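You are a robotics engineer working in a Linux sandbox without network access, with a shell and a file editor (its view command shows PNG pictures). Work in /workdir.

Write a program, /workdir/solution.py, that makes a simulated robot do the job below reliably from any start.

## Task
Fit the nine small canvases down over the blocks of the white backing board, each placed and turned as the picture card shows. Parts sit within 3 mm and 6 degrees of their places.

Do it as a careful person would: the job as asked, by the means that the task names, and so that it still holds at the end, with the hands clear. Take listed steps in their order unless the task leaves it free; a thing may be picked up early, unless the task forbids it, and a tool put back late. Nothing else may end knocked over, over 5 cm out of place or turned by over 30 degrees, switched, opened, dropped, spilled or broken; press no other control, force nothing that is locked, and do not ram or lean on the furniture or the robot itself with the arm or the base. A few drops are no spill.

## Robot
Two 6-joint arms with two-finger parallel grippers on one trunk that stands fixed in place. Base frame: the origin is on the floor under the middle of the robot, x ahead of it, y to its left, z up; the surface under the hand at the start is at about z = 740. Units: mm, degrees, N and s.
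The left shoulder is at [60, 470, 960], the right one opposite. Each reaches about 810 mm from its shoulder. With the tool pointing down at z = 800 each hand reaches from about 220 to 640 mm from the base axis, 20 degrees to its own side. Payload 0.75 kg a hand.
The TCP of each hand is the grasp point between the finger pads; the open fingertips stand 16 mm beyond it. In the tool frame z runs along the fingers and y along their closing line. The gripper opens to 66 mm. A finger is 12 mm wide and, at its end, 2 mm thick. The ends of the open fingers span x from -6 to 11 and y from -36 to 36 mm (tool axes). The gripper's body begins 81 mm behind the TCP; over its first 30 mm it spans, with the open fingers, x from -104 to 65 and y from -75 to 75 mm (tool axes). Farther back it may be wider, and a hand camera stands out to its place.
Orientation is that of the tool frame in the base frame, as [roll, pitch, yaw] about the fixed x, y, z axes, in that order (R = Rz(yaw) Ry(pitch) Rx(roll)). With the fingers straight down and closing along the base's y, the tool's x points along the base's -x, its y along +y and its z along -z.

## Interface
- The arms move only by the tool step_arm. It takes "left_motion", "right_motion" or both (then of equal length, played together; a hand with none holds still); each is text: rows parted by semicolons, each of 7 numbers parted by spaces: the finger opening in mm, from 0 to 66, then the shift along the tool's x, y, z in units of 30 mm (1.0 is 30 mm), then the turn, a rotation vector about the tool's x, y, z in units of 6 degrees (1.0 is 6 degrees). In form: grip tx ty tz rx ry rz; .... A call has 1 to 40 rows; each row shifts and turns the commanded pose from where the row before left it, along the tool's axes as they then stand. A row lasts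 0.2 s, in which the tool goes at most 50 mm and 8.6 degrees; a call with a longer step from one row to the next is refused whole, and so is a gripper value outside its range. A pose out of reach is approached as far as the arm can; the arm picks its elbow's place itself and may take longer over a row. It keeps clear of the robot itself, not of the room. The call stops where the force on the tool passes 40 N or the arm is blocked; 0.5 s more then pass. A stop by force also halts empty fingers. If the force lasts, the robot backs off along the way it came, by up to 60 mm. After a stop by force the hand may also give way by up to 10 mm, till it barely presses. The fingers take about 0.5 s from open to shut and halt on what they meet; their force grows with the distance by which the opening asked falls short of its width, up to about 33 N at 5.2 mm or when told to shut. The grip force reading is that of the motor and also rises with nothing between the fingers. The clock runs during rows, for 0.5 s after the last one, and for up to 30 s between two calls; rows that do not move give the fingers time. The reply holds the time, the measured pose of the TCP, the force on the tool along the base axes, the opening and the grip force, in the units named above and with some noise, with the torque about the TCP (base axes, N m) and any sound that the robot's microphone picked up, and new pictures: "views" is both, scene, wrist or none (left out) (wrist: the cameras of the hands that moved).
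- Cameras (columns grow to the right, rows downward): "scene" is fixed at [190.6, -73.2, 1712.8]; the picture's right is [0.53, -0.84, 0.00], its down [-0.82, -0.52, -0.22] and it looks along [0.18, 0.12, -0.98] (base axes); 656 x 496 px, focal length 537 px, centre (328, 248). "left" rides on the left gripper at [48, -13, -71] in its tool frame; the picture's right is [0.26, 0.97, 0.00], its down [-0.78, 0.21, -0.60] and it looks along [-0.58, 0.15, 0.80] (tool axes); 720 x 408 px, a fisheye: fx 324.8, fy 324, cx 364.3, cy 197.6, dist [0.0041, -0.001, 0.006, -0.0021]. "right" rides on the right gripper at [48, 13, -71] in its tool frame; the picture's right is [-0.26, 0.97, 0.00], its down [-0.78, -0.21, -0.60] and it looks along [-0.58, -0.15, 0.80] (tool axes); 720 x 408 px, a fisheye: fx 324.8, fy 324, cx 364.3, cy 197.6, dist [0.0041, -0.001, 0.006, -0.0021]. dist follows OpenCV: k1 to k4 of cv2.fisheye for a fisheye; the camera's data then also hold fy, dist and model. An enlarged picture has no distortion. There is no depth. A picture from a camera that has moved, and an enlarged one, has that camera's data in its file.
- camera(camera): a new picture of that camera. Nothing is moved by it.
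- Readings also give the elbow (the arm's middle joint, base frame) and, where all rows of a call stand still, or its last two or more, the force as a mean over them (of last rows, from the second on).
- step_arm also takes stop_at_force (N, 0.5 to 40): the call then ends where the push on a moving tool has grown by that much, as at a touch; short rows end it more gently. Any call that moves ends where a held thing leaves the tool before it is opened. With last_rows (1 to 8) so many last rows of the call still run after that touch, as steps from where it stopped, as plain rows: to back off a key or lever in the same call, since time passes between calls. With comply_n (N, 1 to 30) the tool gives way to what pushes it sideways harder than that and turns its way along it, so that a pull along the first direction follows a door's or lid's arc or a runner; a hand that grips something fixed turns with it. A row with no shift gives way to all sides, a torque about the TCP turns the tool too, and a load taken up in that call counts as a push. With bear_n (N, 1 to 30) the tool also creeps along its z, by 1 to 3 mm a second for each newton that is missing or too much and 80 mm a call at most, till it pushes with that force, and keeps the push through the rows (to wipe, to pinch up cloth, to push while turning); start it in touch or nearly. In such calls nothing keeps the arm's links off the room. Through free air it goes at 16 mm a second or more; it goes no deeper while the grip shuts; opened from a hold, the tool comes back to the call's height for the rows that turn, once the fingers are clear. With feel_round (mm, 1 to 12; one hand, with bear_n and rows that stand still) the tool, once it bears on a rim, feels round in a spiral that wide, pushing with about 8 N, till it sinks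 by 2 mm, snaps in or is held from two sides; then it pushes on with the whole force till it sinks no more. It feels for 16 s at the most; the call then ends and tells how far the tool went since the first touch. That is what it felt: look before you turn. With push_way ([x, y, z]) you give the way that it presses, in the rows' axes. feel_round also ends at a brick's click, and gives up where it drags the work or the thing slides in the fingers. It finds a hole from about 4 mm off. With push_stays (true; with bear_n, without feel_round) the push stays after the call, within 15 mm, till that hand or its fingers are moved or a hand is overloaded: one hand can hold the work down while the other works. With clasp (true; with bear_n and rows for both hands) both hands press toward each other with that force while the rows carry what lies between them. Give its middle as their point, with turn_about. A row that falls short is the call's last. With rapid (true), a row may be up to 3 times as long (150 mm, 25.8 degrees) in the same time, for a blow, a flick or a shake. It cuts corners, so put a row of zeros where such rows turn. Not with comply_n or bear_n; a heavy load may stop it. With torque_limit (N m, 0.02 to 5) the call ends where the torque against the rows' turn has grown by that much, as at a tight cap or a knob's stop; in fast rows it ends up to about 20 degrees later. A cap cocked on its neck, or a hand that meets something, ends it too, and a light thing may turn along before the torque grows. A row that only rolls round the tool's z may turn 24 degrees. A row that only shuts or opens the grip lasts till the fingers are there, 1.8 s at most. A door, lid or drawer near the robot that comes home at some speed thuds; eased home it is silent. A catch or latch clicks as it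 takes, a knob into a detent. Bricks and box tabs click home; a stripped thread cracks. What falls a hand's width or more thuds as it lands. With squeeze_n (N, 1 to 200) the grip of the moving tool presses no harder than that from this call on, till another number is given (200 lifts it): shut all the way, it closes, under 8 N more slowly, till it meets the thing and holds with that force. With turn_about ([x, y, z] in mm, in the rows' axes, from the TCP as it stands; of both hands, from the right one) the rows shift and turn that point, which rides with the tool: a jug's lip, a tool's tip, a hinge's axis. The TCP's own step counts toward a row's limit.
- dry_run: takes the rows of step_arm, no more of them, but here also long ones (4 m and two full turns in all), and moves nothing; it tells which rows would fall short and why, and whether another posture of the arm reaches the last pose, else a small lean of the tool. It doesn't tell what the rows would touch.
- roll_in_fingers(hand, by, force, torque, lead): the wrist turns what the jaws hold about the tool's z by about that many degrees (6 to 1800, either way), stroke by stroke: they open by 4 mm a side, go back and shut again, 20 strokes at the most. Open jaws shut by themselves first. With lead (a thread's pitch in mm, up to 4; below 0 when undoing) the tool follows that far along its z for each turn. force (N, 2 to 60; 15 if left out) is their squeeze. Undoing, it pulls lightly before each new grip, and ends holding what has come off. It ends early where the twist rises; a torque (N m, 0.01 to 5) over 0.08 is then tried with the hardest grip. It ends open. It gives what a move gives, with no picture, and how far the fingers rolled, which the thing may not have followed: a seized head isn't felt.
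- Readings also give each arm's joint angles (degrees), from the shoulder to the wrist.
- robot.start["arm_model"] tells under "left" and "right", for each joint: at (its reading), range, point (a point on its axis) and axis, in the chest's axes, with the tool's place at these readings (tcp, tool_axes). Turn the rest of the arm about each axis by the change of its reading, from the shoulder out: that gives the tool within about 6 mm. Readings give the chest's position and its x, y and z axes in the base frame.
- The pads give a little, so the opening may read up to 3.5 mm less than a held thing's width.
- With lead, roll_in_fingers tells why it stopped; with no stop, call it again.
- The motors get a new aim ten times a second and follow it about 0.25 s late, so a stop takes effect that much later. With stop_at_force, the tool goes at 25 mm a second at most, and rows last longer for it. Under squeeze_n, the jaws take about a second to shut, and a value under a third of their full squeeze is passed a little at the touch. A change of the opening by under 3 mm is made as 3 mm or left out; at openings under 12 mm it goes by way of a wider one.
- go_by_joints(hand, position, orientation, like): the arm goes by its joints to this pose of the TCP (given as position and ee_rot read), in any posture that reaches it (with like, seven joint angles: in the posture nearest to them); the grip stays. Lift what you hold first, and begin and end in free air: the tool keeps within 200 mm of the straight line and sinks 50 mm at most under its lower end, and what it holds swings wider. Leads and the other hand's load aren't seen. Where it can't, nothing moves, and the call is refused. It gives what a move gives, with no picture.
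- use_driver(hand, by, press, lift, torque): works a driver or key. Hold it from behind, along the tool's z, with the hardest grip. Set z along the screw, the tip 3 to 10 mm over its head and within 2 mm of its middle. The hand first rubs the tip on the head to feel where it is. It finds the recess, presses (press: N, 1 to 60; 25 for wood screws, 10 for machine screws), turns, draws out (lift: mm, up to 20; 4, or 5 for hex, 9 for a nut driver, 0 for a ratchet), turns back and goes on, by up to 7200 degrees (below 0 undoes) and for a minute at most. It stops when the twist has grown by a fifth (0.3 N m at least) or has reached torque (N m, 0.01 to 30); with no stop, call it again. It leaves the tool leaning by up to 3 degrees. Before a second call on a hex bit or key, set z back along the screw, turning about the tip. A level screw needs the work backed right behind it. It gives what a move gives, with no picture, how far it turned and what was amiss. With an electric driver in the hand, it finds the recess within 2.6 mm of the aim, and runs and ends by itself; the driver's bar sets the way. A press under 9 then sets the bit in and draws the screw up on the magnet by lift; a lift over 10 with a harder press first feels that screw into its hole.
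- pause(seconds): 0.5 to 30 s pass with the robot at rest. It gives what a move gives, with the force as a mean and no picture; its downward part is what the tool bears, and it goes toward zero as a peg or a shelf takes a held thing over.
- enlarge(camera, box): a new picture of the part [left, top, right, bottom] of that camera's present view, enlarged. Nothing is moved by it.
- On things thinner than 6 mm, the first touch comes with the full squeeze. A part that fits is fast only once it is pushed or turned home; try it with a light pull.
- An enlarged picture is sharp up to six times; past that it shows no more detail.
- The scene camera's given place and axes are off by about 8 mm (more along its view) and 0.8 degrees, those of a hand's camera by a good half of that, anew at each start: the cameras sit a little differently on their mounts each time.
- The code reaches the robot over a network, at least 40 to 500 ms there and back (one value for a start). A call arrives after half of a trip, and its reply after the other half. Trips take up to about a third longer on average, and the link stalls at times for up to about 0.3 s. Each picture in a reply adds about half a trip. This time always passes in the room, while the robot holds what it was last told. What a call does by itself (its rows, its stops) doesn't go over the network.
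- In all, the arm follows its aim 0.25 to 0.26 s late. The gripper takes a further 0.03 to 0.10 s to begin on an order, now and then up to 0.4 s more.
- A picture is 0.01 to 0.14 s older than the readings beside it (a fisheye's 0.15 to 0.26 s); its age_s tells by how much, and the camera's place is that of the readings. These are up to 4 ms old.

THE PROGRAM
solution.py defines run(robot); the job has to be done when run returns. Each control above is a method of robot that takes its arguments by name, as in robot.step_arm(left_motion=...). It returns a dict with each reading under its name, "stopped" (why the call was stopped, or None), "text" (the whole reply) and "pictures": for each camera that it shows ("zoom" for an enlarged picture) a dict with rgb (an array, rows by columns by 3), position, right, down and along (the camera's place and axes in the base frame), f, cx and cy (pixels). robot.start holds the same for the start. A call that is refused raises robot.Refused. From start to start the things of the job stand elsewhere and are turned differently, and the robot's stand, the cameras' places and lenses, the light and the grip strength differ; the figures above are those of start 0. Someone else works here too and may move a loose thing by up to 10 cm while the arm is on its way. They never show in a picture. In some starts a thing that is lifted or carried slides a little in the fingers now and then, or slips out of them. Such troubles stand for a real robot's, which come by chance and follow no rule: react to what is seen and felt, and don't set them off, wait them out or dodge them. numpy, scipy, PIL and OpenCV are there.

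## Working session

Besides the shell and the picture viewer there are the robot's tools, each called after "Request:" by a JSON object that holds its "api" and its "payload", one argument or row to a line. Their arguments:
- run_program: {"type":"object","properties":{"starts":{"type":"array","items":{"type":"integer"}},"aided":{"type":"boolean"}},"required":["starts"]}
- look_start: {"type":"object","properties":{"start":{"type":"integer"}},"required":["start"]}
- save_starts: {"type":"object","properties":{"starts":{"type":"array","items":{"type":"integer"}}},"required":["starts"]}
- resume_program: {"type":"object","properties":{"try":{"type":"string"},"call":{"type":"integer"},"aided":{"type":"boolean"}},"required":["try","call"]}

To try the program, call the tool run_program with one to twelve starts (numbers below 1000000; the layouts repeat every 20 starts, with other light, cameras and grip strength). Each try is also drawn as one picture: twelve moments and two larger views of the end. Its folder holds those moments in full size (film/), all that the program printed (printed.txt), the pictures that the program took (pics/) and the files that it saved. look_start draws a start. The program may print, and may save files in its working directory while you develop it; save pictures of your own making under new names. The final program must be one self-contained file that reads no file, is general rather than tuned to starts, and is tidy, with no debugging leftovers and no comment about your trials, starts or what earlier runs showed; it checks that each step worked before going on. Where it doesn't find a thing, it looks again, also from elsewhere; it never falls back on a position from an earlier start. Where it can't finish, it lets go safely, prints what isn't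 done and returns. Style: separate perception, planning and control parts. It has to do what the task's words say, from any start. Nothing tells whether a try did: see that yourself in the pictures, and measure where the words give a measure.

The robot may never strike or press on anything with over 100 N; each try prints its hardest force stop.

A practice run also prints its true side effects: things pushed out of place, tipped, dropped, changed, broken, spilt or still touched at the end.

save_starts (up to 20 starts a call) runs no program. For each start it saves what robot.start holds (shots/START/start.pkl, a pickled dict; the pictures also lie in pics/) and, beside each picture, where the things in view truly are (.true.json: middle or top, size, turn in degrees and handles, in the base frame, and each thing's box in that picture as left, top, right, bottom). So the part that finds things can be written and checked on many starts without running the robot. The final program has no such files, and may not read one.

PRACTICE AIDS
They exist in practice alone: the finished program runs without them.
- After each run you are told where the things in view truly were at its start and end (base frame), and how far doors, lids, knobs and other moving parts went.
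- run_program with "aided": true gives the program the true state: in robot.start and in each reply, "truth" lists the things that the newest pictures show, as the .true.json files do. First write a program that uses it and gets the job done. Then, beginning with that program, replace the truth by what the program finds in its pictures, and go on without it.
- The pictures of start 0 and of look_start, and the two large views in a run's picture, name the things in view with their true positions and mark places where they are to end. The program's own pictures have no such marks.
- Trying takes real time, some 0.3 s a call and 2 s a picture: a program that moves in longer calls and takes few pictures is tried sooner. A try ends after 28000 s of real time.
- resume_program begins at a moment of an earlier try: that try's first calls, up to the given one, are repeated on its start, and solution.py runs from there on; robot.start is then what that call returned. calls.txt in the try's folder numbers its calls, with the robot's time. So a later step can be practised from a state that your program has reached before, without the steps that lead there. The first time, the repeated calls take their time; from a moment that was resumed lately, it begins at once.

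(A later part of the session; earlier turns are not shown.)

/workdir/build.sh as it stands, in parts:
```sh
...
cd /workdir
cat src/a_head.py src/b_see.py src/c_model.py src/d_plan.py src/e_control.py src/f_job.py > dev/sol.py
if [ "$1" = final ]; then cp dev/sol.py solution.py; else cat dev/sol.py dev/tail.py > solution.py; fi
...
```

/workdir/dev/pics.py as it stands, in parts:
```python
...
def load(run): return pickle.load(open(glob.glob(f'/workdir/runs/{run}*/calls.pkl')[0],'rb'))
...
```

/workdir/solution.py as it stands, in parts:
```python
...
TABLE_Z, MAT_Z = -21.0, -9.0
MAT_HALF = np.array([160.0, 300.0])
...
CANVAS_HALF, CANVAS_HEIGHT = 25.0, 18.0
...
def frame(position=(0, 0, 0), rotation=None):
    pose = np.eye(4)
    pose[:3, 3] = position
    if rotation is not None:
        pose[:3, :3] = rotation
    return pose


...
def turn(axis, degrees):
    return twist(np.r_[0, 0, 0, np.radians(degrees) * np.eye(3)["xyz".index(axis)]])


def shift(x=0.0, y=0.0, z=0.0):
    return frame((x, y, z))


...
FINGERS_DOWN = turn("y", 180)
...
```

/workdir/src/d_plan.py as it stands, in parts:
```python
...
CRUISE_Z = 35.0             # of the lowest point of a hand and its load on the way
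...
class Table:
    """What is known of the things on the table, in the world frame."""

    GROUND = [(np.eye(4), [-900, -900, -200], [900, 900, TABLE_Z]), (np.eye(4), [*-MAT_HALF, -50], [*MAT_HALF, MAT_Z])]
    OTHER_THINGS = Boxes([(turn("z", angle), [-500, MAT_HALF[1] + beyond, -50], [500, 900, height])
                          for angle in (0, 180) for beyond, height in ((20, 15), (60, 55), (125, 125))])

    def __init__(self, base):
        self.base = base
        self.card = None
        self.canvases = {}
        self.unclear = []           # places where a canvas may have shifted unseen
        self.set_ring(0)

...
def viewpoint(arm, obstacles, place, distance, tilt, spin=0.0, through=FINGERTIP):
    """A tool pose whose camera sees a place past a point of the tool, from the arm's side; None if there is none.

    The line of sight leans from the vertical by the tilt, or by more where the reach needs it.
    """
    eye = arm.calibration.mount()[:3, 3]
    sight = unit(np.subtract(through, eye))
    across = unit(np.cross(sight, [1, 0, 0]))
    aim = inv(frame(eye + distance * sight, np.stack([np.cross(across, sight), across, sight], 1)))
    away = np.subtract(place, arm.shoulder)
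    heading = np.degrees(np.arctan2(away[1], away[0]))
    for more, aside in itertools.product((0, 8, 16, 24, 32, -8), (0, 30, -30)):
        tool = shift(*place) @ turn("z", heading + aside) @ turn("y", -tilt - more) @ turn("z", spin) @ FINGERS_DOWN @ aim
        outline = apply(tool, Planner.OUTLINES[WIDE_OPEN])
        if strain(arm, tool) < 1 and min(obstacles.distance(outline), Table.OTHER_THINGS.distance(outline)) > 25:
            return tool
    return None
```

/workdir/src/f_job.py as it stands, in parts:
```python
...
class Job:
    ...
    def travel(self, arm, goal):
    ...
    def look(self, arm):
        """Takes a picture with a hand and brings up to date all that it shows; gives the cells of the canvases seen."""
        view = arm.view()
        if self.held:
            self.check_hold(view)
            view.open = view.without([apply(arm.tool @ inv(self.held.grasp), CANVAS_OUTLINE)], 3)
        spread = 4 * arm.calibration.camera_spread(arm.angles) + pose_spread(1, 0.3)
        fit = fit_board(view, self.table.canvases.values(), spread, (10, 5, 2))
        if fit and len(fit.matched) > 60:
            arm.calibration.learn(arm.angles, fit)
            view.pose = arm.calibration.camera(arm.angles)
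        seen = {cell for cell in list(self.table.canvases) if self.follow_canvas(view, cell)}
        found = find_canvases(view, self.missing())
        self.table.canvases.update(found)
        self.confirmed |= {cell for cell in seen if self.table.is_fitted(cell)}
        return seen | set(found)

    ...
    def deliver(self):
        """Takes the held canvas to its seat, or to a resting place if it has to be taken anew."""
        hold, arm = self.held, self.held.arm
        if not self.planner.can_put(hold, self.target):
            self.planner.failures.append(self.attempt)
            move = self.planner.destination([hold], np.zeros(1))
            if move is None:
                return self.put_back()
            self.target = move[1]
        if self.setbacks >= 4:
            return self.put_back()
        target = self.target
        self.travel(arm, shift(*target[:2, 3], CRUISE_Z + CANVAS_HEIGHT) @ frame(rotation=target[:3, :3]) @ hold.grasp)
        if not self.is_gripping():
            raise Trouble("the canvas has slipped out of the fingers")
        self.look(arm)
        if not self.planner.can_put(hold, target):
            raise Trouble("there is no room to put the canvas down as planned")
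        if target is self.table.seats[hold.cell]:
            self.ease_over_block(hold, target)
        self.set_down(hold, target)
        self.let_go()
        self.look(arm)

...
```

```bash
cd /workdir; python3 - <<'E'
import pickle,numpy as np
s,c=pickle.load(open('runs/021_start209/calls.pkl','rb'))
for i in range(285,297):
    n,kw,r=c[i]
    if 'time' in r: print(i+1,n,len(str(kw).split(';')),r['time'],r['right_position'],r['right_ee_rot'],r['right_contact_force'],r['right_grip_width'],r['right_grasp_force'],r['right_joint angles'])
    else: print(i+1,n)
for i in (290,291): print(c[i][1])
E
```

```text
286 step_arm 19 650.4 [245.9, -420.1, 999.4] [-179.9, 0.3, 180.0] [0.6, 0.7, -0.8] 66.0 0.1 [15.2, -31.2, 0.0, 130.5, -0.2, 80.5, 15.2]
287 step_arm 18 655.0 [319.6, 84.0, 812.1] [-178.6, -16.7, 122.3] [-9.2, -17.1, 0.6] 66.0 0.1 [59.9, 61.0, 0.0, 38.6, 16.1, 74.3, 113.9]
288 camera
289 step_arm 5 658.0 [318.3, 89.3, 793.4] [-178.4, -17.2, 121.8] [-4.6, -8.2, 2.3] 66.0 0.0 [60.1, 63.9, 0.0, 36.5, 16.6, 73.4, 114.1]
290 step_arm 5 660.0 [319.1, 90.3, 776.6] [-178.7, -17.3, 121.8] [0.3, 1.1, 2.7] 66.0 0.1 [60.1, 65.3, 0.0, 36.9, 16.8, 71.3, 113.5]
291 step_arm 2 661.5 [319.9, 91.5, 780.4] [-178.9, -17.5, 121.9] [-7.6, -11.4, -0.5] 66.0 0.0 [60.1, 65.4, 0.0, 36.2, 16.9, 71.8, 113.5]
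292 step_arm 4 663.6 [321.2, 92.8, 784.7] [-179.1, -17.7, 122.1] [-9.7, -14.8, 1.5] 49.3 23.4 [60.0, 65.4, 0.0, 35.2, 16.9, 72.4, 113.5]
293 step_arm 6 666.0 [320.9, 91.6, 813.4] [-178.8, -17.6, 122.1] [-2.0, -2.8, -4.4] 49.3 23.2 [59.9, 63.3, 0.0, 33.9, 16.6, 76.0, 114.6]
294 step_arm 40 675.0 [514.9, -127.6, 827.8] [179.3, -14.7, 1.3] [1.6, 2.3, 2.9] 49.3 23.9 [40.4, 44.4, 0.0, 67.5, -11.6, 57.6, -135.5]
295 step_arm 1 676.4 [514.8, -127.6, 827.4] [179.2, -14.7, 1.3] [0.4, 1.4, 1.9] 49.3 23.7 [40.4, 44.4, 0.0, 67.5, -11.7, 57.6, -135.5]
296 camera
297 step_arm 6 679.5 [511.0, -122.4, 800.3] [179.6, -14.1, 1.2] [-0.1, -0.9, 2.5] 49.3 23.9 [40.9, 47.0, 0.0, 68.0, -11.4, 54.8, -134.5]
{'right_motion': '66.00000 0.18303 0.12812 -0.42523 -0.17957 0.05861 0.01179; 66.00000 0.00000 -0.00000 0.00000 0.00000 0.00000 0.00000'}
{'right_motion': '41.00000 0.00000 -0.00000 0.00000 0.00000 0.00000 0.00000; 41.00000 0.00000 -0.00000 0.00000 0.00000 0.00000 0.00000; 41.00000 0.00000 -0.00000 0.00000 0.00000 0.00000 0.00000; 41.00000 0.00000 -0.00000 0.00000 0.00000 0.00000 0.00000'}
```

```bash
cd /workdir; cat > dev/gripdrift.py <<'E'
import pickle,numpy as np,glob,sys
out=[]
for f in sorted(glob.glob('runs/01[3-9]*/calls.pkl')+glob.glob('runs/02*/calls.pkl')):
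    s,c=pickle.load(open(f,'rb'))
    last={}
    steps=[(i,kw,r) for i,(n,kw,r) in enumerate(c) if n=='step_arm']
    for k in range(2,len(steps)):
        i,kw,r=steps[k]
        h='left' if 'left_motion' in kw else 'right'
        o=float(kw[h+'_motion'].split()[0]); 
        kw1=steps[k-1][1]
        if h+'_motion' not in kw1: continue
        o1=float(kw1[h+'_motion'].split()[0])
        if o!=o1:
            p0=np.array(steps[k-2][2][h+'_position']); p1=np.array(steps[k-1][2][h+'_position']); p2=np.array(r[h+'_position'])
            out.append((np.linalg.norm(p2-p0),f.split('/')[1],i+1,h,o1,o,(p1-p0).round(1),(p2-p0).round(1),steps[k-2][2][h+'_joint angles'],(np.array(r[h+'_joint angles'])-steps[k-2][2][h+'_joint angles']).round(1)))
for kind in ((66,41),(41,60)):
    o=[x for x in out if (x[4],x[5])==kind]
    d=np.array([x[0] for x in o]); print(kind,len(o),np.percentile(d,[50,90,97,99,100]).round(1))
    for x in sorted(o,key=lambda x:-x[0])[:12]: print('  %.1f'%x[0],*x[1:4],*x[6:])
E
python3 dev/gripdrift.py
```

```text
(66, 41) 475 [0.6 1.8 3.4 4.4 8.7]
  8.7 021_start209 292 right [0.8 1.2 3.8] [2.1 2.5 8.1] [60.1, 65.3, 0.0, 36.9, 16.8, 71.3, 113.5] [-0.1  0.1  0.  -1.7  0.1  1.1  0. ]
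  6.5 015_start117 374 right [0.  2.1 6. ] [0.2 2.2 6.1] [65.9, 65.3, 0.0, 39.7, -6.4, 53.3, -146.9] [ 0.   0.   0.  -1.1  0.1  0.9  0. ]
  5.1 015_start109 131 left [ 0.7 -0.2  0.3] [ 2.4 -1.3  4.3] [34.0, 66.5, 0.0, 33.7, -10.5, 68.8, -136.7] [ 0.1  0.1  0.  -0.9 -0.1  0.3  0. ]
  5.0 021_start284 245 right [-1.9 -1.3 -4.5] [-1.9 -1.4 -4.4] [34.0, 64.9, 0.0, 36.9, -2.9, 78.1, 121.4] [-0.1 -0.1  0.   1.   0.2 -0.5 -0.1]
  4.9 015_start104 302 right [0.8 1.7 4.2] [0.8 2.2 4.3] [60.3, 61.9, 0.0, 43.3, -2.0, 74.8, 60.8] [ 0.   0.   0.  -0.9  0.2  0.5  0. ]
  4.2 021_start218 248 right [0.5 1.5 3.9] [0.7 1.5 3.9] [67.4, 62.9, 0.0, 40.4, 7.6, 73.5, 129.7] [-0.1 -0.4  0.   0.1  0.  -0.2 -0.1]
  4.0 015_start111 199 left [ 0.8 -0.5  3.2] [ 2.  -0.9  3.3] [67.0, 65.6, 0.0, 42.9, -18.9, 36.8, -148.5] [ 0.   0.   0.  -0.5 -0.7  0.2  0.6]
  3.9 015_start119 275 left [-1.5  0.4 -3.4] [-2.6  1.  -2.8] [21.6, 61.6, 0.0, 42.9, -4.4, 68.0, -144.7] [0.  0.  0.  0.5 0.  0.1 0. ]
  3.9 021_start248 160 left [-1.2  0.6 -3.2] [-1.1  1.4 -3.5] [51.4, 66.3, 0.0, 40.5, 23.9, 53.3, 121.1] [ 0.  -0.1  0.   0.9  0.  -0.5 -0.3]
  3.7 015_start104 226 right [0.8 0.8 1.5] [0.8 0.5 3.6] [34.0, 64.9, 0.0, 37.2, -3.1, 78.0, 120.6] [ 0.   0.1  0.  -0.7  0.   0.6  0. ]
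  3.7 015_start115 171 left [ 1.2 -1.   3.3] [ 1.2 -0.9  3.4] [32.2, 62.5, 0.0, 43.6, -12.3, 60.6, -142.3] [ 0.   0.1  0.  -0.9  0.2  0.7 -0.1]
  3.6 021_start113 264 right [-1.3 -1.4 -3. ] [-1.4 -1.5 -2.9] [57.3, 62.5, 0.0, 42.0, 7.3, 72.1, 116.7] [ 0.  -0.1  0.   0.7  0.1 -0.4  0. ]
(41, 60) 475 [0.6 2.1 3.3 4.6 6.7]
  6.7 015_start100 98 left [ 1.1 -0.8  5.4] [ 1.4 -1.4  6.4] [53.9, 61.1, 0.0, 42.8, -3.9, 84.4, 143.8] [ 0.   0.   0.  -1.2  0.   1.1  0. ]
  6.5 014_start5 177 left [-0.1  0.   0.1] [-1.6  2.6 -5.7] [54.8, 64.8, 0.0, 39.9, 25.0, 53.2, 132.4] [ 0.   0.   0.   0.9  0.1 -0.3 -0.2]
  5.9 014_start3 125 right [-0.2 -0.3  0. ] [-2.5 -3.1 -4.3] [48.2, 60.8, 0.0, 44.4, 9.5, 64.0, 133.9] [-0.1 -0.4  0.   1.6  0.1 -0.7 -0.1]
  5.3 021_start209 132 right [-0.2 -0.2 -0.1] [-1.6 -2.7 -4.3] [46.7, 60.8, 0.0, 44.5, 14.0, 64.4, 129.7] [ 0.   0.   0.   1.  -0.2 -0.3  0.1]
  5.3 021_start113 127 right [-0.1  0.   0.1] [-2.3 -2.2 -4.2] [39.6, 61.5, 0.0, 42.5, -11.3, 64.2, -135.6] [ 0.   0.   0.   0.8  0.1 -0.2  0.3]
  4.4 015_start104 256 left [ 0.  -0.2  1.5] [ 1.  -1.3  4.1] [39.7, 60.1, 0.0, 43.5, 6.9, 72.9, 130.3] [ 0.   0.1  0.  -0.8  0.   0.5  0.1]
  4.1 014_start10 126 left [-0.4 -0.4  1.4] [ 0.9 -1.1  3.8] [44.1, 62.8, 0.0, 39.9, -7.5, 71.2, -135.6] [ 0.   0.   0.  -0.7  0.1  0.5  0. ]
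  4.0 014_start15 339 left [ 0.   0.  -0.4] [-0.8  1.8 -3.5] [55.3, 62.9, 0.0, 42.6, 16.7, 57.7, 138.2] [-0.1 -0.1  0.   0.8  0.1 -0.4 -0.3]
  4.0 014_start12 160 left [-0.2  0.2  1.3] [-0.2 -0.6  3.9] [53.1, 65.6, 0.0, 36.9, -22.2, 66.3, -120.0] [ 0.   0.1  0.  -1.   0.   1.1  0. ]
  3.9 015_start117 332 right [-0.3 -0.2  0.3] [-1.9 -2.6 -2.2] [56.1, 51.8, 0.0, 63.0, 4.4, 65.1, 153.5] [ 0.  -0.3  0.   1.1  0.  -0.6  0. ]
  3.9 014_start12 216 right [-0.4  0.   0. ] [-1.5 -0.7 -3.5] [53.2, 60.6, 0.0, 43.9, -5.1, 71.7, -124.3] [ 0.1  0.   0.   0.7 -0.1 -0.6  0.2]
  3.7 015_start117 180 left [-0.1  0.2  0. ] [-1.4  2.3 -2.6] [60.2, 61.8, 0.0, 42.1, -2.8, 76.2, 58.9] [ 0.  -0.3  0.   1.2  0.1 -0.4  0. ]
```

```bash
cd /workdir; python3 - <<'E'
import re
def sub(f,a,b):
    s=open(f).read(); assert s.count(a)==1,(f,a); open(f,'w').write(s.replace(a,b))
sub('src/d_plan.py','''    GROUND = [(np.eye(4), [-900, -900, -200], [900, 900, TABLE_Z]), (np.eye(4), [*-MAT_HALF, -50], [*MAT_HALF, MAT_Z])]
''','''    GROUND = [(np.eye(4), [-900, -900, -200], [900, 900, TABLE_Z]),
              (np.eye(4), [*-MAT_HALF, -50], [*MAT_HALF, MAT_Z])]
''')
sub('src/d_plan.py','''        tool = shift(*place) @ turn("z", heading + aside) @ turn("y", -tilt - more) @ turn("z", spin) @ FINGERS_DOWN @ aim
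''','''        line_of_sight = turn("z", heading + aside) @ turn("y", -tilt - more) @ turn("z", spin) @ FINGERS_DOWN
        tool = shift(*place) @ line_of_sight @ aim
''')
sub('src/f_job.py','''"""Takes a picture with a hand and brings up to date all that it shows; gives the cells of the canvases seen."""''','''"""Takes a picture with a hand and brings all that it shows up to date; gives the cells of canvases seen."""''')
sub('src/f_job.py','''        self.travel(arm, shift(*target[:2, 3], CRUISE_Z + CANVAS_HEIGHT) @ frame(rotation=target[:3, :3]) @ hold.grasp)
''','''        above = frame((*target[:2, 3], CRUISE_Z + CANVAS_HEIGHT), target[:3, :3])
        self.travel(arm, above @ hold.grasp)
''')
E
./build.sh final; awk 'length>118{print FILENAME":"FNR": "length}' solution.py; wc -l solution.py; grep -nE "open\(|pickle|truth|debug|TODO" solution.py; python3 -c "import solution; print('ok')"; cp -r src src_v3; md5sum solution.py
```

```text
1633 solution.py
ok
1513512d1feb374dd38795016fd78d6c  solution.py
```

Request:
{"api": "run_program", "payload": {
  "starts": [300,301,302,303,304,305,306,307,308,309,310,311]
}}

```text
start 300: the program ran to its end; ended at 551 s after 261 calls; force stops 0; side effects: none; picture: runs/022_start300/film.png
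truly, at the start (base frame, mm): small purple canvas middle [435.0, -221.0, 761.0], turned 103.0 degrees; small blue canvas middle [322.0, 348.0, 761.0], turned 85.0 degrees; small teal canvas middle [484.0, 276.0, 761.0], turned 46.0 degrees; small pink canvas middle [388.0, -106.0, 761.0], turned 163.0 degrees; small white canvas middle [515.0, 362.0, 758.0], turned -51.0 degrees; small green canvas middle [323.0, 270.0, 761.0], turned 109.0 degrees; small red canvas middle [521.0, -181.0, 761.0], turned -68.0 degrees; small orange canvas middle [300.0, -106.0, 761.0], turned 130.0 degrees; small yellow canvas middle [400.0, 260.0, 761.0], turned -85.0 degrees; thick pin middle [365.0, 436.0, 774.0], turned 90.0 degrees; thin pin middle [405.0, 476.0, 774.0], turned 90.0 degrees; thin pin middle [366.0, 475.0, 774.0], turned 90.0 degrees; clamp knob middle [485.0, 455.0, 749.0], turned 90.0 degrees; thick pin middle [324.0, 435.0, 774.0], turned 90.0 degrees; thin pin middle [286.0, 435.0, 774.0], turned 90.0 degrees; pin block middle [345.0, 455.0, 753.0], turned -90.0 degrees
truly, at the end (base frame, mm): small purple canvas middle [469.0, 118.0, 770.0], turned -90.0 degrees; small blue canvas middle [469.0, 50.0, 770.0], turned -90.0 degrees; small teal canvas middle [468.0, -17.0, 770.0], turned -90.0 degrees; small pink canvas middle [401.0, 118.0, 770.0], turned -90.0 degrees; small white canvas middle [401.0, 50.0, 770.0], turned -90.0 degrees; small green canvas middle [401.0, -18.0, 770.0], turned -90.0 degrees; small red canvas middle [333.0, 118.0, 770.0], turned -90.0 degrees; small orange canvas middle [333.0, 50.0, 770.0], turned -90.0 degrees; small yellow canvas middle [332.0, -18.0, 770.0], turned -90.0 degrees; thin pin middle [286.0, 435.0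, 774.0], turned 90.0 degrees; thick pin middle [285.0, 474.0, 774.0], turned 90.0 degrees; thick pin middle [324.0, 435.0, 774.0], turned 90.0 degrees; thin pin middle [366.0, 475.0, 774.0], turned 90.0 degrees; thick pin middle [365.0, 436.0, 774.0], turned 90.0 degrees; guide peg middle [324.0, 475.0, 765.0], turned 90.0 degrees; thin pin middle [405.0, 476.0, 774.0], turned 90.0 degrees
All nine canvases are fitted.

start 301: the program ran to its end; ended at 562 s after 273 calls; force stops 0; side effects: none; picture: runs/022_start301/film.png
truly, at the start (base frame, mm): small purple canvas middle [389.0, -171.0, 761.0], turned 135.0 degrees; small blue canvas middle [333.0, 346.0, 761.0], turned -131.0 degrees; small teal canvas middle [555.0, 249.0, 761.0], turned -52.0 degrees; small pink canvas middle [290.0, -142.0, 761.0], turned 16.0 degrees; small white canvas middle [440.0, 321.0, 761.0], turned 73.0 degrees; small green canvas middle [313.0, 261.0, 761.0], turned 79.0 degrees; small red canvas middle [544.0, -215.0, 761.0], turned -94.0 degrees; small orange canvas middle [519.0, -106.0, 761.0], turned 58.0 degrees; small yellow canvas middle [573.0, 363.0, 756.0], turned 83.0 degrees; thin pin middle [286.0, 435.0, 774.0], turned 90.0 degrees; thick pin middle [324.0, 435.0, 774.0], turned 90.0 degrees; thick pin middle [365.0, 436.0, 774.0], turned 90.0 degrees; backing board middle [411.0, 50.0, 762.0], turned -90.0 degrees; blue lesson board middle [400.0, 50.0, 749.0], turned -90.0 degrees; thin pin middle [366.0, 475.0, 774.0], turned 90.0 degrees; thick pin middle [285.0, 474.0, 774.0], turned 90.0 degrees
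truly, at the end (base frame, mm): small purple canvas middle [470.0, 117.0, 770.0], turned -90.0 degrees; small blue canvas middle [469.0, 49.0, 770.0], turned -90.0 degrees; small teal canvas middle [469.0, -19.0, 770.0], turned -90.0 degrees; small pink canvas middle [402.0, 117.0, 770.0], turned -90.0 degrees; small white canvas middle [402.0, 49.0, 770.0], turned -90.0 degrees; small green canvas middle [401.0, -19.0, 770.0], turned -90.0 degrees; small red canvas middle [333.0, 117.0, 770.0], turned -90.0 degrees; small orange canvas middle [333.0, 49.0, 770.0], turned -90.0 degrees; small yellow canvas middle [333.0, -19.0, 770.0], turned -90.0 degrees; thin pin middle [286.0, 435.0, 774.0], turned 90.0 degrees; thick pin middle [324.0, 435.0, 774.0], turned 90.0 degrees; thick pin middle [365.0, 436.0, 774.0], turned 90.0 degrees; thin pin middle [366.0, 475.0, 774.0], turned 90.0 degrees; thin pin middle [405.0, 476.0, 774.0], turned 90.0 degrees; pin block middle [345.0, 455.0, 753.0], turned -90.0 degrees; folded paint shirt middle [380.0, -385.0, 771.0], turned -89.0 degrees
Setback: the canvas did not go over its block
All nine canvases are fitted.

start 302: the program ran to its end; ended at 514 s after 302 calls; force stops 0; side effects: none; picture: runs/022_start302/film.png
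truly, at the start (base frame, mm): small purple canvas middle [518.0, -285.0, 761.0], turned -17.0 degrees; small blue canvas middle [338.0, 226.0, 761.0], turned -121.0 degrees; small teal canvas middle [416.0, 110.0, 761.0], turned -177.0 degrees; small pink canvas middle [320.0, -223.0, 761.0], turned -22.0 degrees; small white canvas middle [597.0, 256.0, 758.0], turned -48.0 degrees; small green canvas middle [466.0, 176.0, 761.0], turned 96.0 degrees; small red canvas middle [350.0, -305.0, 761.0], turned 89.0 degrees; small orange canvas middle [614.0, -235.0, 760.0], turned -82.0 degrees; small yellow canvas middle [493.0, 264.0, 757.0], turned 78.0 degrees; thin pin middle [336.0, 335.0, 774.0], turned 90.0 degrees; thick pin middle [374.0, 335.0, 774.0], turned 90.0 degrees; thick pin middle [415.0, 336.0, 774.0], turned 90.0 degrees; backing board middle [460.0, -50.0, 762.0], turned -90.0 degrees; thick pin middle [335.0, 374.0, 774.0], turned 90.0 degrees; blue lesson board middle [450.0, -50.0, 749.0], turned -90.0 degrees; thin pin middle [416.0, 375.0, 774.0], turned 90.0 degrees
truly, at the end (base frame, mm): small purple canvas middle [519.0, 18.0, 770.0], turned -90.0 degrees; small blue canvas middle [519.0, -49.0, 770.0], turned -90.0 degrees; small teal canvas middle [519.0, -117.0, 770.0], turned -90.0 degrees; small pink canvas middle [451.0, 19.0, 770.0], turned -90.0 degrees; small white canvas middle [451.0, -50.0, 770.0], turned -90.0 degrees; small green canvas middle [451.0, -117.0, 770.0], turned -90.0 degrees; small red canvas middle [383.0, 18.0, 770.0], turned -90.0 degrees; small orange canvas middle [384.0, -49.0, 770.0], turned -90.0 degrees; small yellow canvas middle [383.0, -118.0, 770.0], turned -90.0 degrees; thick pin middle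 [335.0, 374.0, 774.0], turned 90.0 degrees; thin pin middle [336.0, 335.0, 774.0], turned 90.0 degrees; thick pin middle [374.0, 335.0, 774.0], turned 90.0 degrees; guide peg middle [374.0, 375.0, 765.0], turned 90.0 degrees; thin pin middle [416.0, 375.0, 774.0], turned 90.0 degrees; thick pin middle [415.0, 336.0, 774.0], turned 90.0 degrees; pin block middle [395.0, 355.0, 753.0], turned -90.0 degrees
Setback: the canvas did not go over its block
All nine canvases are fitted.

start 303: the program ran to its end; ended at 602 s after 371 calls; force stops 0; side effects: none; picture: runs/022_start303/film.png
truly, at the start (base frame, mm): small purple canvas middle [619.0, -254.0, 758.0], turned 77.0 degrees; small blue canvas middle [440.0, 262.0, 757.0], turned -94.0 degrees; small teal canvas middle [517.0, 111.0, 761.0], turned -64.0 degrees; small pink canvas middle [544.0, -288.0, 761.0], turned -83.0 degrees; small white canvas middle [533.0, 226.0, 761.0], turned 127.0 degrees; small green canvas middle [320.0, 226.0, 761.0], turned -75.0 degrees; small red canvas middle [330.0, -261.0, 761.0], turned -146.0 degrees; small orange canvas middle [445.0, -227.0, 761.0], turned -165.0 degrees; small yellow canvas middle [435.0, 143.0, 761.0], turned -43.0 degrees; thin pin middle [336.0, 335.0, 774.0], turned 90.0 degrees; thick pin middle [374.0, 336.0, 774.0], turned 90.0 degrees; backing board middle [461.0, -50.0, 762.0], turned -90.0 degrees; thick pin middle [415.0, 336.0, 774.0], turned 90.0 degrees; blue lesson board middle [450.0, -50.0, 749.0], turned -90.0 degrees; thick pin middle [335.0, 374.0, 774.0], turned 90.0 degrees; guide peg middle [374.0, 375.0, 765.0], turned 90.0 degrees
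truly, at the end (base frame, mm): small purple canvas middle [519.0, 18.0, 770.0], turned -90.0 degrees; small blue canvas middle [519.0, -49.0, 770.0], turned -90.0 degrees; small teal canvas middle [518.0, -118.0, 770.0], turned -90.0 degrees; small pink canvas middle [451.0, 19.0, 770.0], turned -90.0 degrees; small white canvas middle [451.0, -50.0, 770.0], turned -90.0 degrees; small green canvas middle [451.0, -117.0, 770.0], turned -90.0 degrees; small red canvas middle [383.0, 19.0, 770.0], turned -90.0 degrees; small orange canvas middle [383.0, -49.0, 770.0], turned -90.0 degrees; small yellow canvas middle [383.0, -117.0, 770.0], turned -90.0 degrees; thick pin middle [335.0, 374.0, 774.0], turned 90.0 degrees; thin pin middle [336.0, 335.0, 774.0], turned 90.0 degrees; thick pin middle [374.0, 336.0, 774.0], turned 90.0 degrees; guide peg middle [374.0, 375.0, 765.0], turned 90.0 degrees; thin pin middle [416.0, 375.0, 774.0], turned 90.0 degrees; thick pin middle [415.0, 336.0, 774.0], turned 90.0 degrees; pin block middle [395.0, 355.0, 753.0], turned -90.0 degrees
Setback: there is no room to put the canvas down as planned
All nine canvases are fitted.

start 304: the program ran to its end; ended at 606 s after 329 calls; force stops 0; side effects: none; picture: runs/022_start304/film.png
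truly, at the start (base frame, mm): small purple canvas middle [424.0, -275.0, 761.0], turned 84.0 degrees; small blue canvas middle [374.0, 304.0, 760.0], turned -115.0 degrees; small teal canvas middle [506.0, 316.0, 757.0], turned 101.0 degrees; small pink canvas middle [400.0, -172.0, 761.0], turned -93.0 degrees; small white canvas middle [629.0, 232.0, 761.0], turned -121.0 degrees; small green canvas middle [423.0, 163.0, 761.0], turned -22.0 degrees; small red canvas middle [482.0, -180.0, 761.0], turned -86.0 degrees; small orange canvas middle [557.0, -162.0, 761.0], turned 95.0 degrees; small yellow canvas middle [559.0, 151.0, 761.0], turned 90.0 degrees; thin pin middle [386.0, 385.0, 774.0], turned 90.0 degrees; thick pin middle [424.0, 385.0, 774.0], turned 90.0 degrees; backing board middle [510.0, 0.0, 762.0], turned -90.0 degrees; thick pin middle [465.0, 386.0, 774.0], turned 90.0 degrees; blue lesson board middle [500.0, 0.0, 749.0], turned -90.0 degrees; thick pin middle [385.0, 424.0, 774.0], turned 90.0 degrees; thin pin middle [466.0, 425.0, 774.0], turned 90.0 degrees
truly, at the end (base frame, mm): small purple canvas middle [570.0, 69.0, 770.0], turned -90.0 degrees; small blue canvas middle [570.0, 1.0, 770.0], turned -90.0 degrees; small teal canvas middle [569.0, -67.0, 770.0], turned -90.0 degrees; small pink canvas middle [501.0, 69.0, 770.0], turned -90.0 degrees; small white canvas middle [502.0, 1.0, 770.0], turned -90.0 degrees; small green canvas middle [501.0, -67.0, 770.0], turned -90.0 degrees; small red canvas middle [433.0, 69.0, 770.0], turned -90.0 degrees; small orange canvas middle [433.0, 1.0, 770.0], turned -90.0 degrees; small yellow canvas middle [433.0, -67.0, 770.0], turned -90.0 degrees; thin pin middle [386.0, 385.0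, 774.0], turned 90.0 degrees; thick pin middle [385.0, 424.0, 774.0], turned 90.0 degrees; thick pin middle [424.0, 385.0, 774.0], turned 90.0 degrees; guide peg middle [424.0, 425.0, 765.0], turned 90.0 degrees; thin pin middle [466.0, 425.0, 774.0], turned 90.0 degrees; thick pin middle [465.0, 386.0, 774.0], turned 90.0 degrees; pin block middle [445.0, 405.0, 753.0], turned -90.0 degrees
All nine canvases are fitted.

start 305: the program ran to its end; ended at 481 s after 265 calls; force stops 0; side effects: none; picture: runs/022_start305/film.png
truly, at the start (base frame, mm): small purple canvas middle [390.0, -206.0, 761.0], turned -84.0 degrees; small blue canvas middle [312.0, 232.0, 761.0], turned 103.0 degrees; small teal canvas middle [514.0, 124.0, 761.0], turned 55.0 degrees; small pink canvas middle [509.0, -216.0, 761.0], turned -104.0 degrees; small white canvas middle [569.0, 261.0, 758.0], turned -18.0 degrees; small green canvas middle [424.0, 106.0, 761.0], turned 54.0 degrees; small red canvas middle [555.0, -293.0, 761.0], turned 94.0 degrees; small orange canvas middle [591.0, -222.0, 761.0], turned -83.0 degrees; small yellow canvas middle [441.0, 232.0, 761.0], turned -160.0 degrees; thin pin middle [336.0, 335.0, 774.0], turned 90.0 degrees; backing board middle [461.0, -50.0, 762.0], turned -90.0 degrees; thick pin middle [374.0, 335.0, 774.0], turned 90.0 degrees; blue lesson board middle [450.0, -50.0, 749.0], turned -90.0 degrees; thick pin middle [415.0, 336.0, 774.0], turned 90.0 degrees; thick pin middle [335.0, 374.0, 774.0], turned 90.0 degrees; thin pin middle [416.0, 375.0, 774.0], turned 90.0 degrees
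truly, at the end (base frame, mm): small purple canvas middle [519.0, 18.0, 770.0], turned -90.0 degrees; small blue canvas middle [519.0, -51.0, 770.0], turned -90.0 degrees; small teal canvas middle [519.0, -118.0, 770.0], turned -90.0 degrees; small pink canvas middle [451.0, 18.0, 770.0], turned -90.0 degrees; small white canvas middle [451.0, -51.0, 770.0], turned -90.0 degrees; small green canvas middle [451.0, -118.0, 770.0], turned -90.0 degrees; small red canvas middle [383.0, 18.0, 770.0], turned -90.0 degrees; small orange canvas middle [383.0, -50.0, 770.0], turned -90.0 degrees; small yellow canvas middle [383.0, -119.0, 770.0], turned -90.0 degrees; thick pin middle [335.0, 374.0, 774.0], turned 90.0 degrees; thin pin middle [336.0, 335.0, 774.0], turned 90.0 degrees; thick pin middle [374.0, 335.0, 774.0], turned 90.0 degrees; guide peg middle [374.0, 375.0, 765.0], turned 90.0 degrees; thin pin middle [416.0, 375.0, 774.0], turned 90.0 degrees; thick pin middle [415.0, 336.0, 774.0], turned 90.0 degrees; thin pin middle [455.0, 376.0, 774.0], turned 90.0 degrees
All nine canvases are fitted.

start 306: the program ran to its end; ended at 627 s after 363 calls; force stops 0; side effects: none; picture: runs/022_start306/film.png
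truly, at the start (base frame, mm): small purple canvas middle [486.0, -264.0, 761.0], turned -63.0 degrees; small blue canvas middle [372.0, 252.0, 761.0], turned 99.0 degrees; small teal canvas middle [527.0, 286.0, 761.0], turned -57.0 degrees; small pink canvas middle [398.0, -219.0, 761.0], turned -29.0 degrees; small white canvas middle [600.0, 255.0, 761.0], turned 0.0 degrees; small green canvas middle [400.0, 172.0, 761.0], turned 3.0 degrees; small red canvas middle [524.0, -182.0, 761.0], turned 110.0 degrees; small orange canvas middle [629.0, -223.0, 761.0], turned -88.0 degrees; small yellow canvas middle [675.0, 280.0, 757.0], turned 51.0 degrees; thin pin middle [386.0, 385.0, 774.0], turned 90.0 degrees; thick pin middle [424.0, 386.0, 774.0], turned 90.0 degrees; thick pin middle [465.0, 386.0, 774.0], turned 90.0 degrees; thick pin middle [385.0, 424.0, 774.0], turned 90.0 degrees; thin pin middle [466.0, 425.0, 774.0], turned 90.0 degrees; guide peg middle [424.0, 425.0, 765.0], turned 90.0 degrees; pin block middle [445.0, 405.0, 753.0], turned -90.0 degrees
truly, at the end (base frame, mm): small purple canvas middle [568.0, 68.0, 770.0], turned -90.0 degrees; small blue canvas middle [569.0, 1.0, 770.0], turned -90.0 degrees; small teal canvas middle [569.0, -67.0, 770.0], turned -90.0 degrees; small pink canvas middle [501.0, 68.0, 770.0], turned -90.0 degrees; small white canvas middle [500.0, 0.0, 770.0], turned -90.0 degrees; small green canvas middle [501.0, -67.0, 770.0], turned -90.0 degrees; small red canvas middle [432.0, 68.0, 770.0], turned -90.0 degrees; small orange canvas middle [433.0, 1.0, 770.0], turned -90.0 degrees; small yellow canvas middle [432.0, -68.0, 770.0], turned -90.0 degrees; thin pin middle [386.0, 385.0, 774.0],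 turned 90.0 degrees; thick pin middle [385.0, 424.0, 774.0], turned 90.0 degrees; thick pin middle [424.0, 386.0, 774.0], turned 90.0 degrees; guide peg middle [424.0, 425.0, 765.0], turned 90.0 degrees; thin pin middle [466.0, 425.0, 774.0], turned 90.0 degrees; thick pin middle [465.0, 386.0, 774.0], turned 90.0 degrees; pin block middle [445.0, 405.0, 753.0], turned -90.0 degrees
All nine canvases are fitted.

start 307: the program ran to its end; ended at 505 s after 291 calls; force stops 0; side effects: none; picture: runs/022_start307/film.png
truly, at the start (base frame, mm): small purple canvas middle [512.0, -255.0, 761.0], turned -67.0 degrees; small blue canvas middle [433.0, 315.0, 757.0], turned 93.0 degrees; small teal canvas middle [483.0, 174.0, 761.0], turned -61.0 degrees; small pink canvas middle [300.0, -172.0, 761.0], turned -93.0 degrees; small white canvas middle [303.0, 309.0, 758.0], turned -158.0 degrees; small green canvas middle [335.0, 205.0, 761.0], turned -39.0 degrees; small red canvas middle [307.0, -241.0, 761.0], turned 75.0 degrees; small orange canvas middle [424.0, -220.0, 761.0], turned 28.0 degrees; small yellow canvas middle [557.0, 158.0, 761.0], turned -178.0 degrees; thick pin middle [365.0, 386.0, 774.0], turned 90.0 degrees; thick pin middle [324.0, 385.0, 774.0], turned 90.0 degrees; thin pin middle [286.0, 385.0, 774.0], turned 90.0 degrees; backing board middle [411.0, 0.0, 762.0], turned -90.0 degrees; thin pin middle [366.0, 425.0, 774.0], turned 90.0 degrees; thin pin middle [405.0, 426.0, 774.0], turned 90.0 degrees; blue lesson board middle [400.0, 0.0, 749.0], turned -90.0 degrees
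truly, at the end (base frame, mm): small purple canvas middle [469.0, 68.0, 770.0], turned -90.0 degrees; small blue canvas middle [469.0, 0.0, 770.0], turned -90.0 degrees; small teal canvas middle [469.0, -68.0, 770.0], turned -90.0 degrees; small pink canvas middle [402.0, 69.0, 770.0], turned -90.0 degrees; small white canvas middle [401.0, 0.0, 770.0], turned -90.0 degrees; small green canvas middle [402.0, -68.0, 770.0], turned -90.0 degrees; small red canvas middle [333.0, 69.0, 770.0], turned -90.0 degrees; small orange canvas middle [334.0, 1.0, 770.0], turned -90.0 degrees; small yellow canvas middle [334.0, -68.0, 770.0], turned -90.0 degrees; thin pin middle [286.0, 385.0, 774.0], turned 90.0 degrees; thick pin middle [285.0, 424.0, 774.0], turned 90.0 degrees; thick pin middle [324.0, 385.0, 774.0], turned 90.0 degrees; thin pin middle [366.0, 425.0, 774.0], turned 90.0 degrees; guide peg middle [324.0, 425.0, 765.0], turned 90.0 degrees; thick pin middle [365.0, 386.0, 774.0], turned 90.0 degrees; thin pin middle [405.0, 426.0, 774.0], turned 90.0 degrees
Setback: the canvas did not go over its block
All nine canvases are fitted.

start 308: the program ran to its end; ended at 517 s after 272 calls; force stops 0; side effects: none; picture: runs/022_start308/film.png
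truly, at the start (base frame, mm): small purple canvas middle [424.0, -93.0, 761.0], turned -94.0 degrees; small blue canvas middle [318.0, 366.0, 761.0], turned 108.0 degrees; small teal canvas middle [475.0, 307.0, 761.0], turned -58.0 degrees; small pink canvas middle [508.0, -149.0, 761.0], turned 42.0 degrees; small white canvas middle [500.0, 395.0, 761.0], turned 16.0 degrees; small green canvas middle [366.0, 278.0, 761.0], turned -117.0 degrees; small red canvas middle [319.0, -154.0, 761.0], turned 32.0 degrees; small orange canvas middle [500.0, -72.0, 761.0], turned -178.0 degrees; small yellow canvas middle [404.0, 395.0, 761.0], turned -35.0 degrees; backing board middle [410.0, 100.0, 762.0], turned -90.0 degrees; thin pin middle [286.0, 485.0, 774.0], turned 90.0 degrees; thick pin middle [324.0, 486.0, 774.0], turned 90.0 degrees; thick pin middle [365.0, 486.0, 774.0], turned 90.0 degrees; blue lesson board middle [400.0, 100.0, 749.0], turned -90.0 degrees; thin pin middle [366.0, 525.0, 774.0], turned 90.0 degrees; thin pin middle [405.0, 526.0, 774.0], turned 90.0 degrees
truly, at the end (base frame, mm): small purple canvas middle [468.0, 167.0, 770.0], turned -90.0 degrees; small blue canvas middle [469.0, 99.0, 770.0], turned -90.0 degrees; small teal canvas middle [469.0, 31.0, 770.0], turned -90.0 degrees; small pink canvas middle [401.0, 167.0, 770.0], turned -90.0 degrees; small white canvas middle [401.0, 99.0, 770.0], turned -90.0 degrees; small green canvas middle [401.0, 31.0, 770.0], turned -90.0 degrees; small red canvas middle [333.0, 168.0, 770.0], turned -90.0 degrees; small orange canvas middle [332.0, 99.0, 770.0], turned -90.0 degrees; small yellow canvas middle [333.0, 31.0, 770.0], turned -90.0 degrees; thin pin middle [286.0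, 485.0, 774.0], turned 90.0 degrees; thick pin middle [324.0, 486.0, 774.0], turned 90.0 degrees; thick pin middle [285.0, 524.0, 774.0], turned 90.0 degrees; thick pin middle [365.0, 486.0, 774.0], turned 90.0 degrees; thin pin middle [366.0, 525.0, 774.0], turned 90.0 degrees; guide peg middle [324.0, 525.0, 765.0], turned 90.0 degrees; pin block middle [345.0, 505.0, 753.0], turned -90.0 degrees
Setback: the canvas did not go over its block
All nine canvases are fitted.

start 309: the program ran to its end; ended at 525 s after 336 calls; force stops 0; side effects: none; picture: runs/022_start309/film.png
truly, at the start (base frame, mm): small purple canvas middle [450.0, -305.0, 761.0], turned -5.0 degrees; small blue canvas middle [319.0, 245.0, 761.0], turned -168.0 degrees; small teal canvas middle [606.0, 143.0, 761.0], turned -86.0 degrees; small pink canvas middle [389.0, -227.0, 761.0], turned -55.0 degrees; small white canvas middle [568.0, 248.0, 761.0], turned 15.0 degrees; small green canvas middle [493.0, 231.0, 761.0], turned 173.0 degrees; small red canvas middle [522.0, -294.0, 761.0], turned 177.0 degrees; small orange canvas middle [302.0, -91.0, 761.0], turned -89.0 degrees; small yellow canvas middle [462.0, 110.0, 761.0], turned 9.0 degrees; backing board middle [461.0, -50.0, 762.0], turned -90.0 degrees; blue lesson board middle [450.0, -50.0, 749.0], turned -90.0 degrees; thin pin middle [336.0, 335.0, 774.0], turned 90.0 degrees; thick pin middle [374.0, 335.0, 774.0], turned 90.0 degrees; thick pin middle [415.0, 336.0, 774.0], turned 90.0 degrees; thick pin middle [335.0, 374.0, 774.0], turned 90.0 degrees; thin pin middle [416.0, 375.0, 774.0], turned 90.0 degrees
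truly, at the end (base frame, mm): small purple canvas middle [519.0, 19.0, 770.0], turned -90.0 degrees; small blue canvas middle [519.0, -49.0, 770.0], turned -90.0 degrees; small teal canvas middle [520.0, -117.0, 770.0], turned -90.0 degrees; small pink canvas middle [451.0, 19.0, 770.0], turned -90.0 degrees; small white canvas middle [452.0, -49.0, 770.0], turned -90.0 degrees; small green canvas middle [451.0, -117.0, 770.0], turned -90.0 degrees; small red canvas middle [384.0, 19.0, 770.0], turned -90.0 degrees; small orange canvas middle [384.0, -49.0, 770.0], turned -90.0 degrees; small yellow canvas middle [384.0, -117.0, 770.0], turned -90.0 degrees; thick pin middle [335.0, 374.0, 774.0], turned 90.0 degrees; thin pin middle [336.0, 335.0, 774.0], turned 90.0 degrees; thick pin middle [374.0, 335.0, 774.0], turned 90.0 degrees; guide peg middle [374.0, 375.0, 765.0], turned 90.0 degrees; thin pin middle [416.0, 375.0, 774.0], turned 90.0 degrees; thick pin middle [415.0, 336.0, 774.0], turned 90.0 degrees; pin block middle [395.0, 355.0, 753.0], turned -90.0 degrees
Setback: the canvas did not go over its block
Setback: the canvas did not go over its block
All nine canvases are fitted.

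start 310: the program ran to its end; ended at 521 s after 346 calls; force stops 0; side effects: none; picture: runs/022_start310/film.png
truly, at the start (base frame, mm): small purple canvas middle [391.0, -251.0, 761.0], turned -4.0 degrees; small blue canvas middle [390.0, 265.0, 761.0], turned 93.0 degrees; small teal canvas middle [539.0, 171.0, 761.0], turned 34.0 degrees; small pink canvas middle [550.0, -239.0, 761.0], turned -83.0 degrees; small white canvas middle [594.0, 282.0, 761.0], turned -3.0 degrees; small green canvas middle [374.0, 169.0, 761.0], turned 12.0 degrees; small red canvas middle [322.0, -158.0, 761.0], turned -143.0 degrees; small orange canvas middle [459.0, -176.0, 761.0], turned -81.0 degrees; small yellow canvas middle [462.0, 287.0, 761.0], turned 167.0 degrees; thick pin middle [415.0, 386.0, 774.0], turned 90.0 degrees; thick pin middle [374.0, 386.0, 774.0], turned 90.0 degrees; thin pin middle [336.0, 385.0, 774.0], turned 90.0 degrees; thin pin middle [416.0, 425.0, 774.0], turned 90.0 degrees; thin pin middle [455.0, 426.0, 774.0], turned 90.0 degrees; thick pin middle [335.0, 424.0, 774.0], turned 90.0 degrees; guide peg middle [374.0, 425.0, 765.0], turned 90.0 degrees
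truly, at the end (base frame, mm): small purple canvas middle [518.0, 67.0, 770.0], turned -90.0 degrees; small blue canvas middle [518.0, -1.0, 770.0], turned -90.0 degrees; small teal canvas middle [518.0, -68.0, 770.0], turned -90.0 degrees; small pink canvas middle [450.0, 67.0, 770.0], turned -90.0 degrees; small white canvas middle [450.0, -1.0, 770.0], turned -90.0 degrees; small green canvas middle [450.0, -69.0, 770.0], turned -90.0 degrees; small red canvas middle [382.0, 67.0, 770.0], turned -90.0 degrees; small orange canvas middle [382.0, -1.0, 770.0], turned -90.0 degrees; small yellow canvas middle [383.0, -69.0, 770.0], turned -90.0 degrees; thin pin middle [336.0, 385.0, 774.0], turned 90.0 degrees; thick pin middle [335.0, 424.0, 774.0], turned 90.0 degrees; thick pin middle [374.0, 386.0, 774.0], turned 90.0 degrees; guide peg middle [374.0, 425.0, 765.0], turned 90.0 degrees; thin pin middle [416.0, 425.0, 774.0], turned 90.0 degrees; thick pin middle [415.0, 386.0, 774.0], turned 90.0 degrees; pin block middle [395.0, 405.0, 753.0], turned -90.0 degrees
All nine canvases are fitted.

start 311: the program ran to its end; ended at 654 s after 358 calls; force stops 0; side effects: none; picture: runs/022_start311/film.png
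truly, at the start (base frame, mm): small purple canvas middle [500.0, -255.0, 761.0], turned -5.0 degrees; small blue canvas middle [374.0, 290.0, 761.0], turned 94.0 degrees; small teal canvas middle [597.0, 285.0, 761.0], turned -108.0 degrees; small pink canvas middle [384.0, -178.0, 761.0], turned -138.0 degrees; small white canvas middle [506.0, 162.0, 761.0], turned -67.0 degrees; small green canvas middle [381.0, 187.0, 761.0], turned 95.0 degrees; small red canvas middle [609.0, -154.0, 761.0], turned 18.0 degrees; small orange canvas middle [523.0, -155.0, 761.0], turned -111.0 degrees; small yellow canvas middle [484.0, 285.0, 761.0], turned -177.0 degrees; backing board middle [510.0, 0.0, 762.0], turned -90.0 degrees; blue lesson board middle [500.0, 0.0, 749.0], turned -90.0 degrees; thin pin middle [386.0, 385.0, 774.0], turned 90.0 degrees; thick pin middle [424.0, 386.0, 774.0], turned 90.0 degrees; thick pin middle [385.0, 424.0, 774.0], turned 90.0 degrees; thick pin middle [465.0, 386.0, 774.0], turned 90.0 degrees; thin pin middle [466.0, 425.0, 774.0], turned 90.0 degrees
truly, at the end (base frame, mm): small purple canvas middle [569.0, 67.0, 770.0], turned -90.0 degrees; small blue canvas middle [570.0, -1.0, 770.0], turned -90.0 degrees; small teal canvas middle [570.0, -68.0, 770.0], turned -90.0 degrees; small pink canvas middle [502.0, 67.0, 770.0], turned -90.0 degrees; small white canvas middle [501.0, -1.0, 770.0], turned -90.0 degrees; small green canvas middle [502.0, -68.0, 770.0], turned -90.0 degrees; small red canvas middle [434.0, 67.0, 770.0], turned -90.0 degrees; small orange canvas middle [434.0, 0.0, 770.0], turned -90.0 degrees; small yellow canvas middle [434.0, -69.0, 770.0], turned -90.0 degrees; thin pin middle [386.0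, 385.0, 774.0], turned 90.0 degrees; thick pin middle [385.0, 424.0, 774.0], turned 90.0 degrees; thick pin middle [424.0, 386.0, 774.0], turned 90.0 degrees; guide peg middle [424.0, 425.0, 765.0], turned 90.0 degrees; thin pin middle [466.0, 425.0, 774.0], turned 90.0 degrees; thick pin middle [465.0, 386.0, 774.0], turned 90.0 degrees; pin block middle [445.0, 405.0, 753.0], turned -90.0 degrees
All nine canvases are fitted.
```

```bash
cd /workdir; md5sum solution.py runs/022_start300/solution.py; for d in runs/022_*; do echo "== $d: $(ls $d | tr '\n' ' ')"; cat $d/printed.txt; done; ls runs/022_start309/film
```

```text
1513512d1feb374dd38795016fd78d6c  solution.py
1513512d1feb374dd38795016fd78d6c  runs/022_start300/solution.py
== runs/022_start300: calls.txt film film.png pics printed.txt solution.py 
All nine canvases are fitted.
== runs/022_start301: calls.txt film film.png pics printed.txt solution.py 
Setback: the canvas did not go over its block
All nine canvases are fitted.
== runs/022_start302: calls.txt film film.png pics printed.txt solution.py 
Setback: the canvas did not go over its block
All nine canvases are fitted.
== runs/022_start303: calls.txt film film.png pics printed.txt solution.py 
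Setback: there is no room to put the canvas down as planned
All nine canvases are fitted.
== runs/022_start304: calls.txt film film.png pics printed.txt solution.py 
All nine canvases are fitted.
== runs/022_start305: calls.txt film film.png pics printed.txt solution.py 
All nine canvases are fitted.
== runs/022_start306: calls.txt film film.png pics printed.txt solution.py 
All nine canvases are fitted.
== runs/022_start307: calls.txt film film.png pics printed.txt solution.py 
Setback: the canvas did not go over its block
All nine canvases are fitted.
== runs/022_start308: calls.txt film film.png pics printed.txt solution.py 
Setback: the canvas did not go over its block
All nine canvases are fitted.
== runs/022_start309: calls.txt film film.png pics printed.txt solution.py 
Setback: the canvas did not go over its block
Setback: the canvas did not go over its block
All nine canvases are fitted.
== runs/022_start310: calls.txt film film.png pics printed.txt solution.py 
All nine canvases are fitted.
== runs/022_start311: calls.txt film film.png pics printed.txt solution.py 
All nine canvases are fitted.
00_0s.png
01_25s.png
02_55s.png
03_77s.png
04_104s.png
05_129s.png
06_163s.png
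07_205s.png
08_264s.png
09_344s.png
10_427s.png
11_525s.png
```

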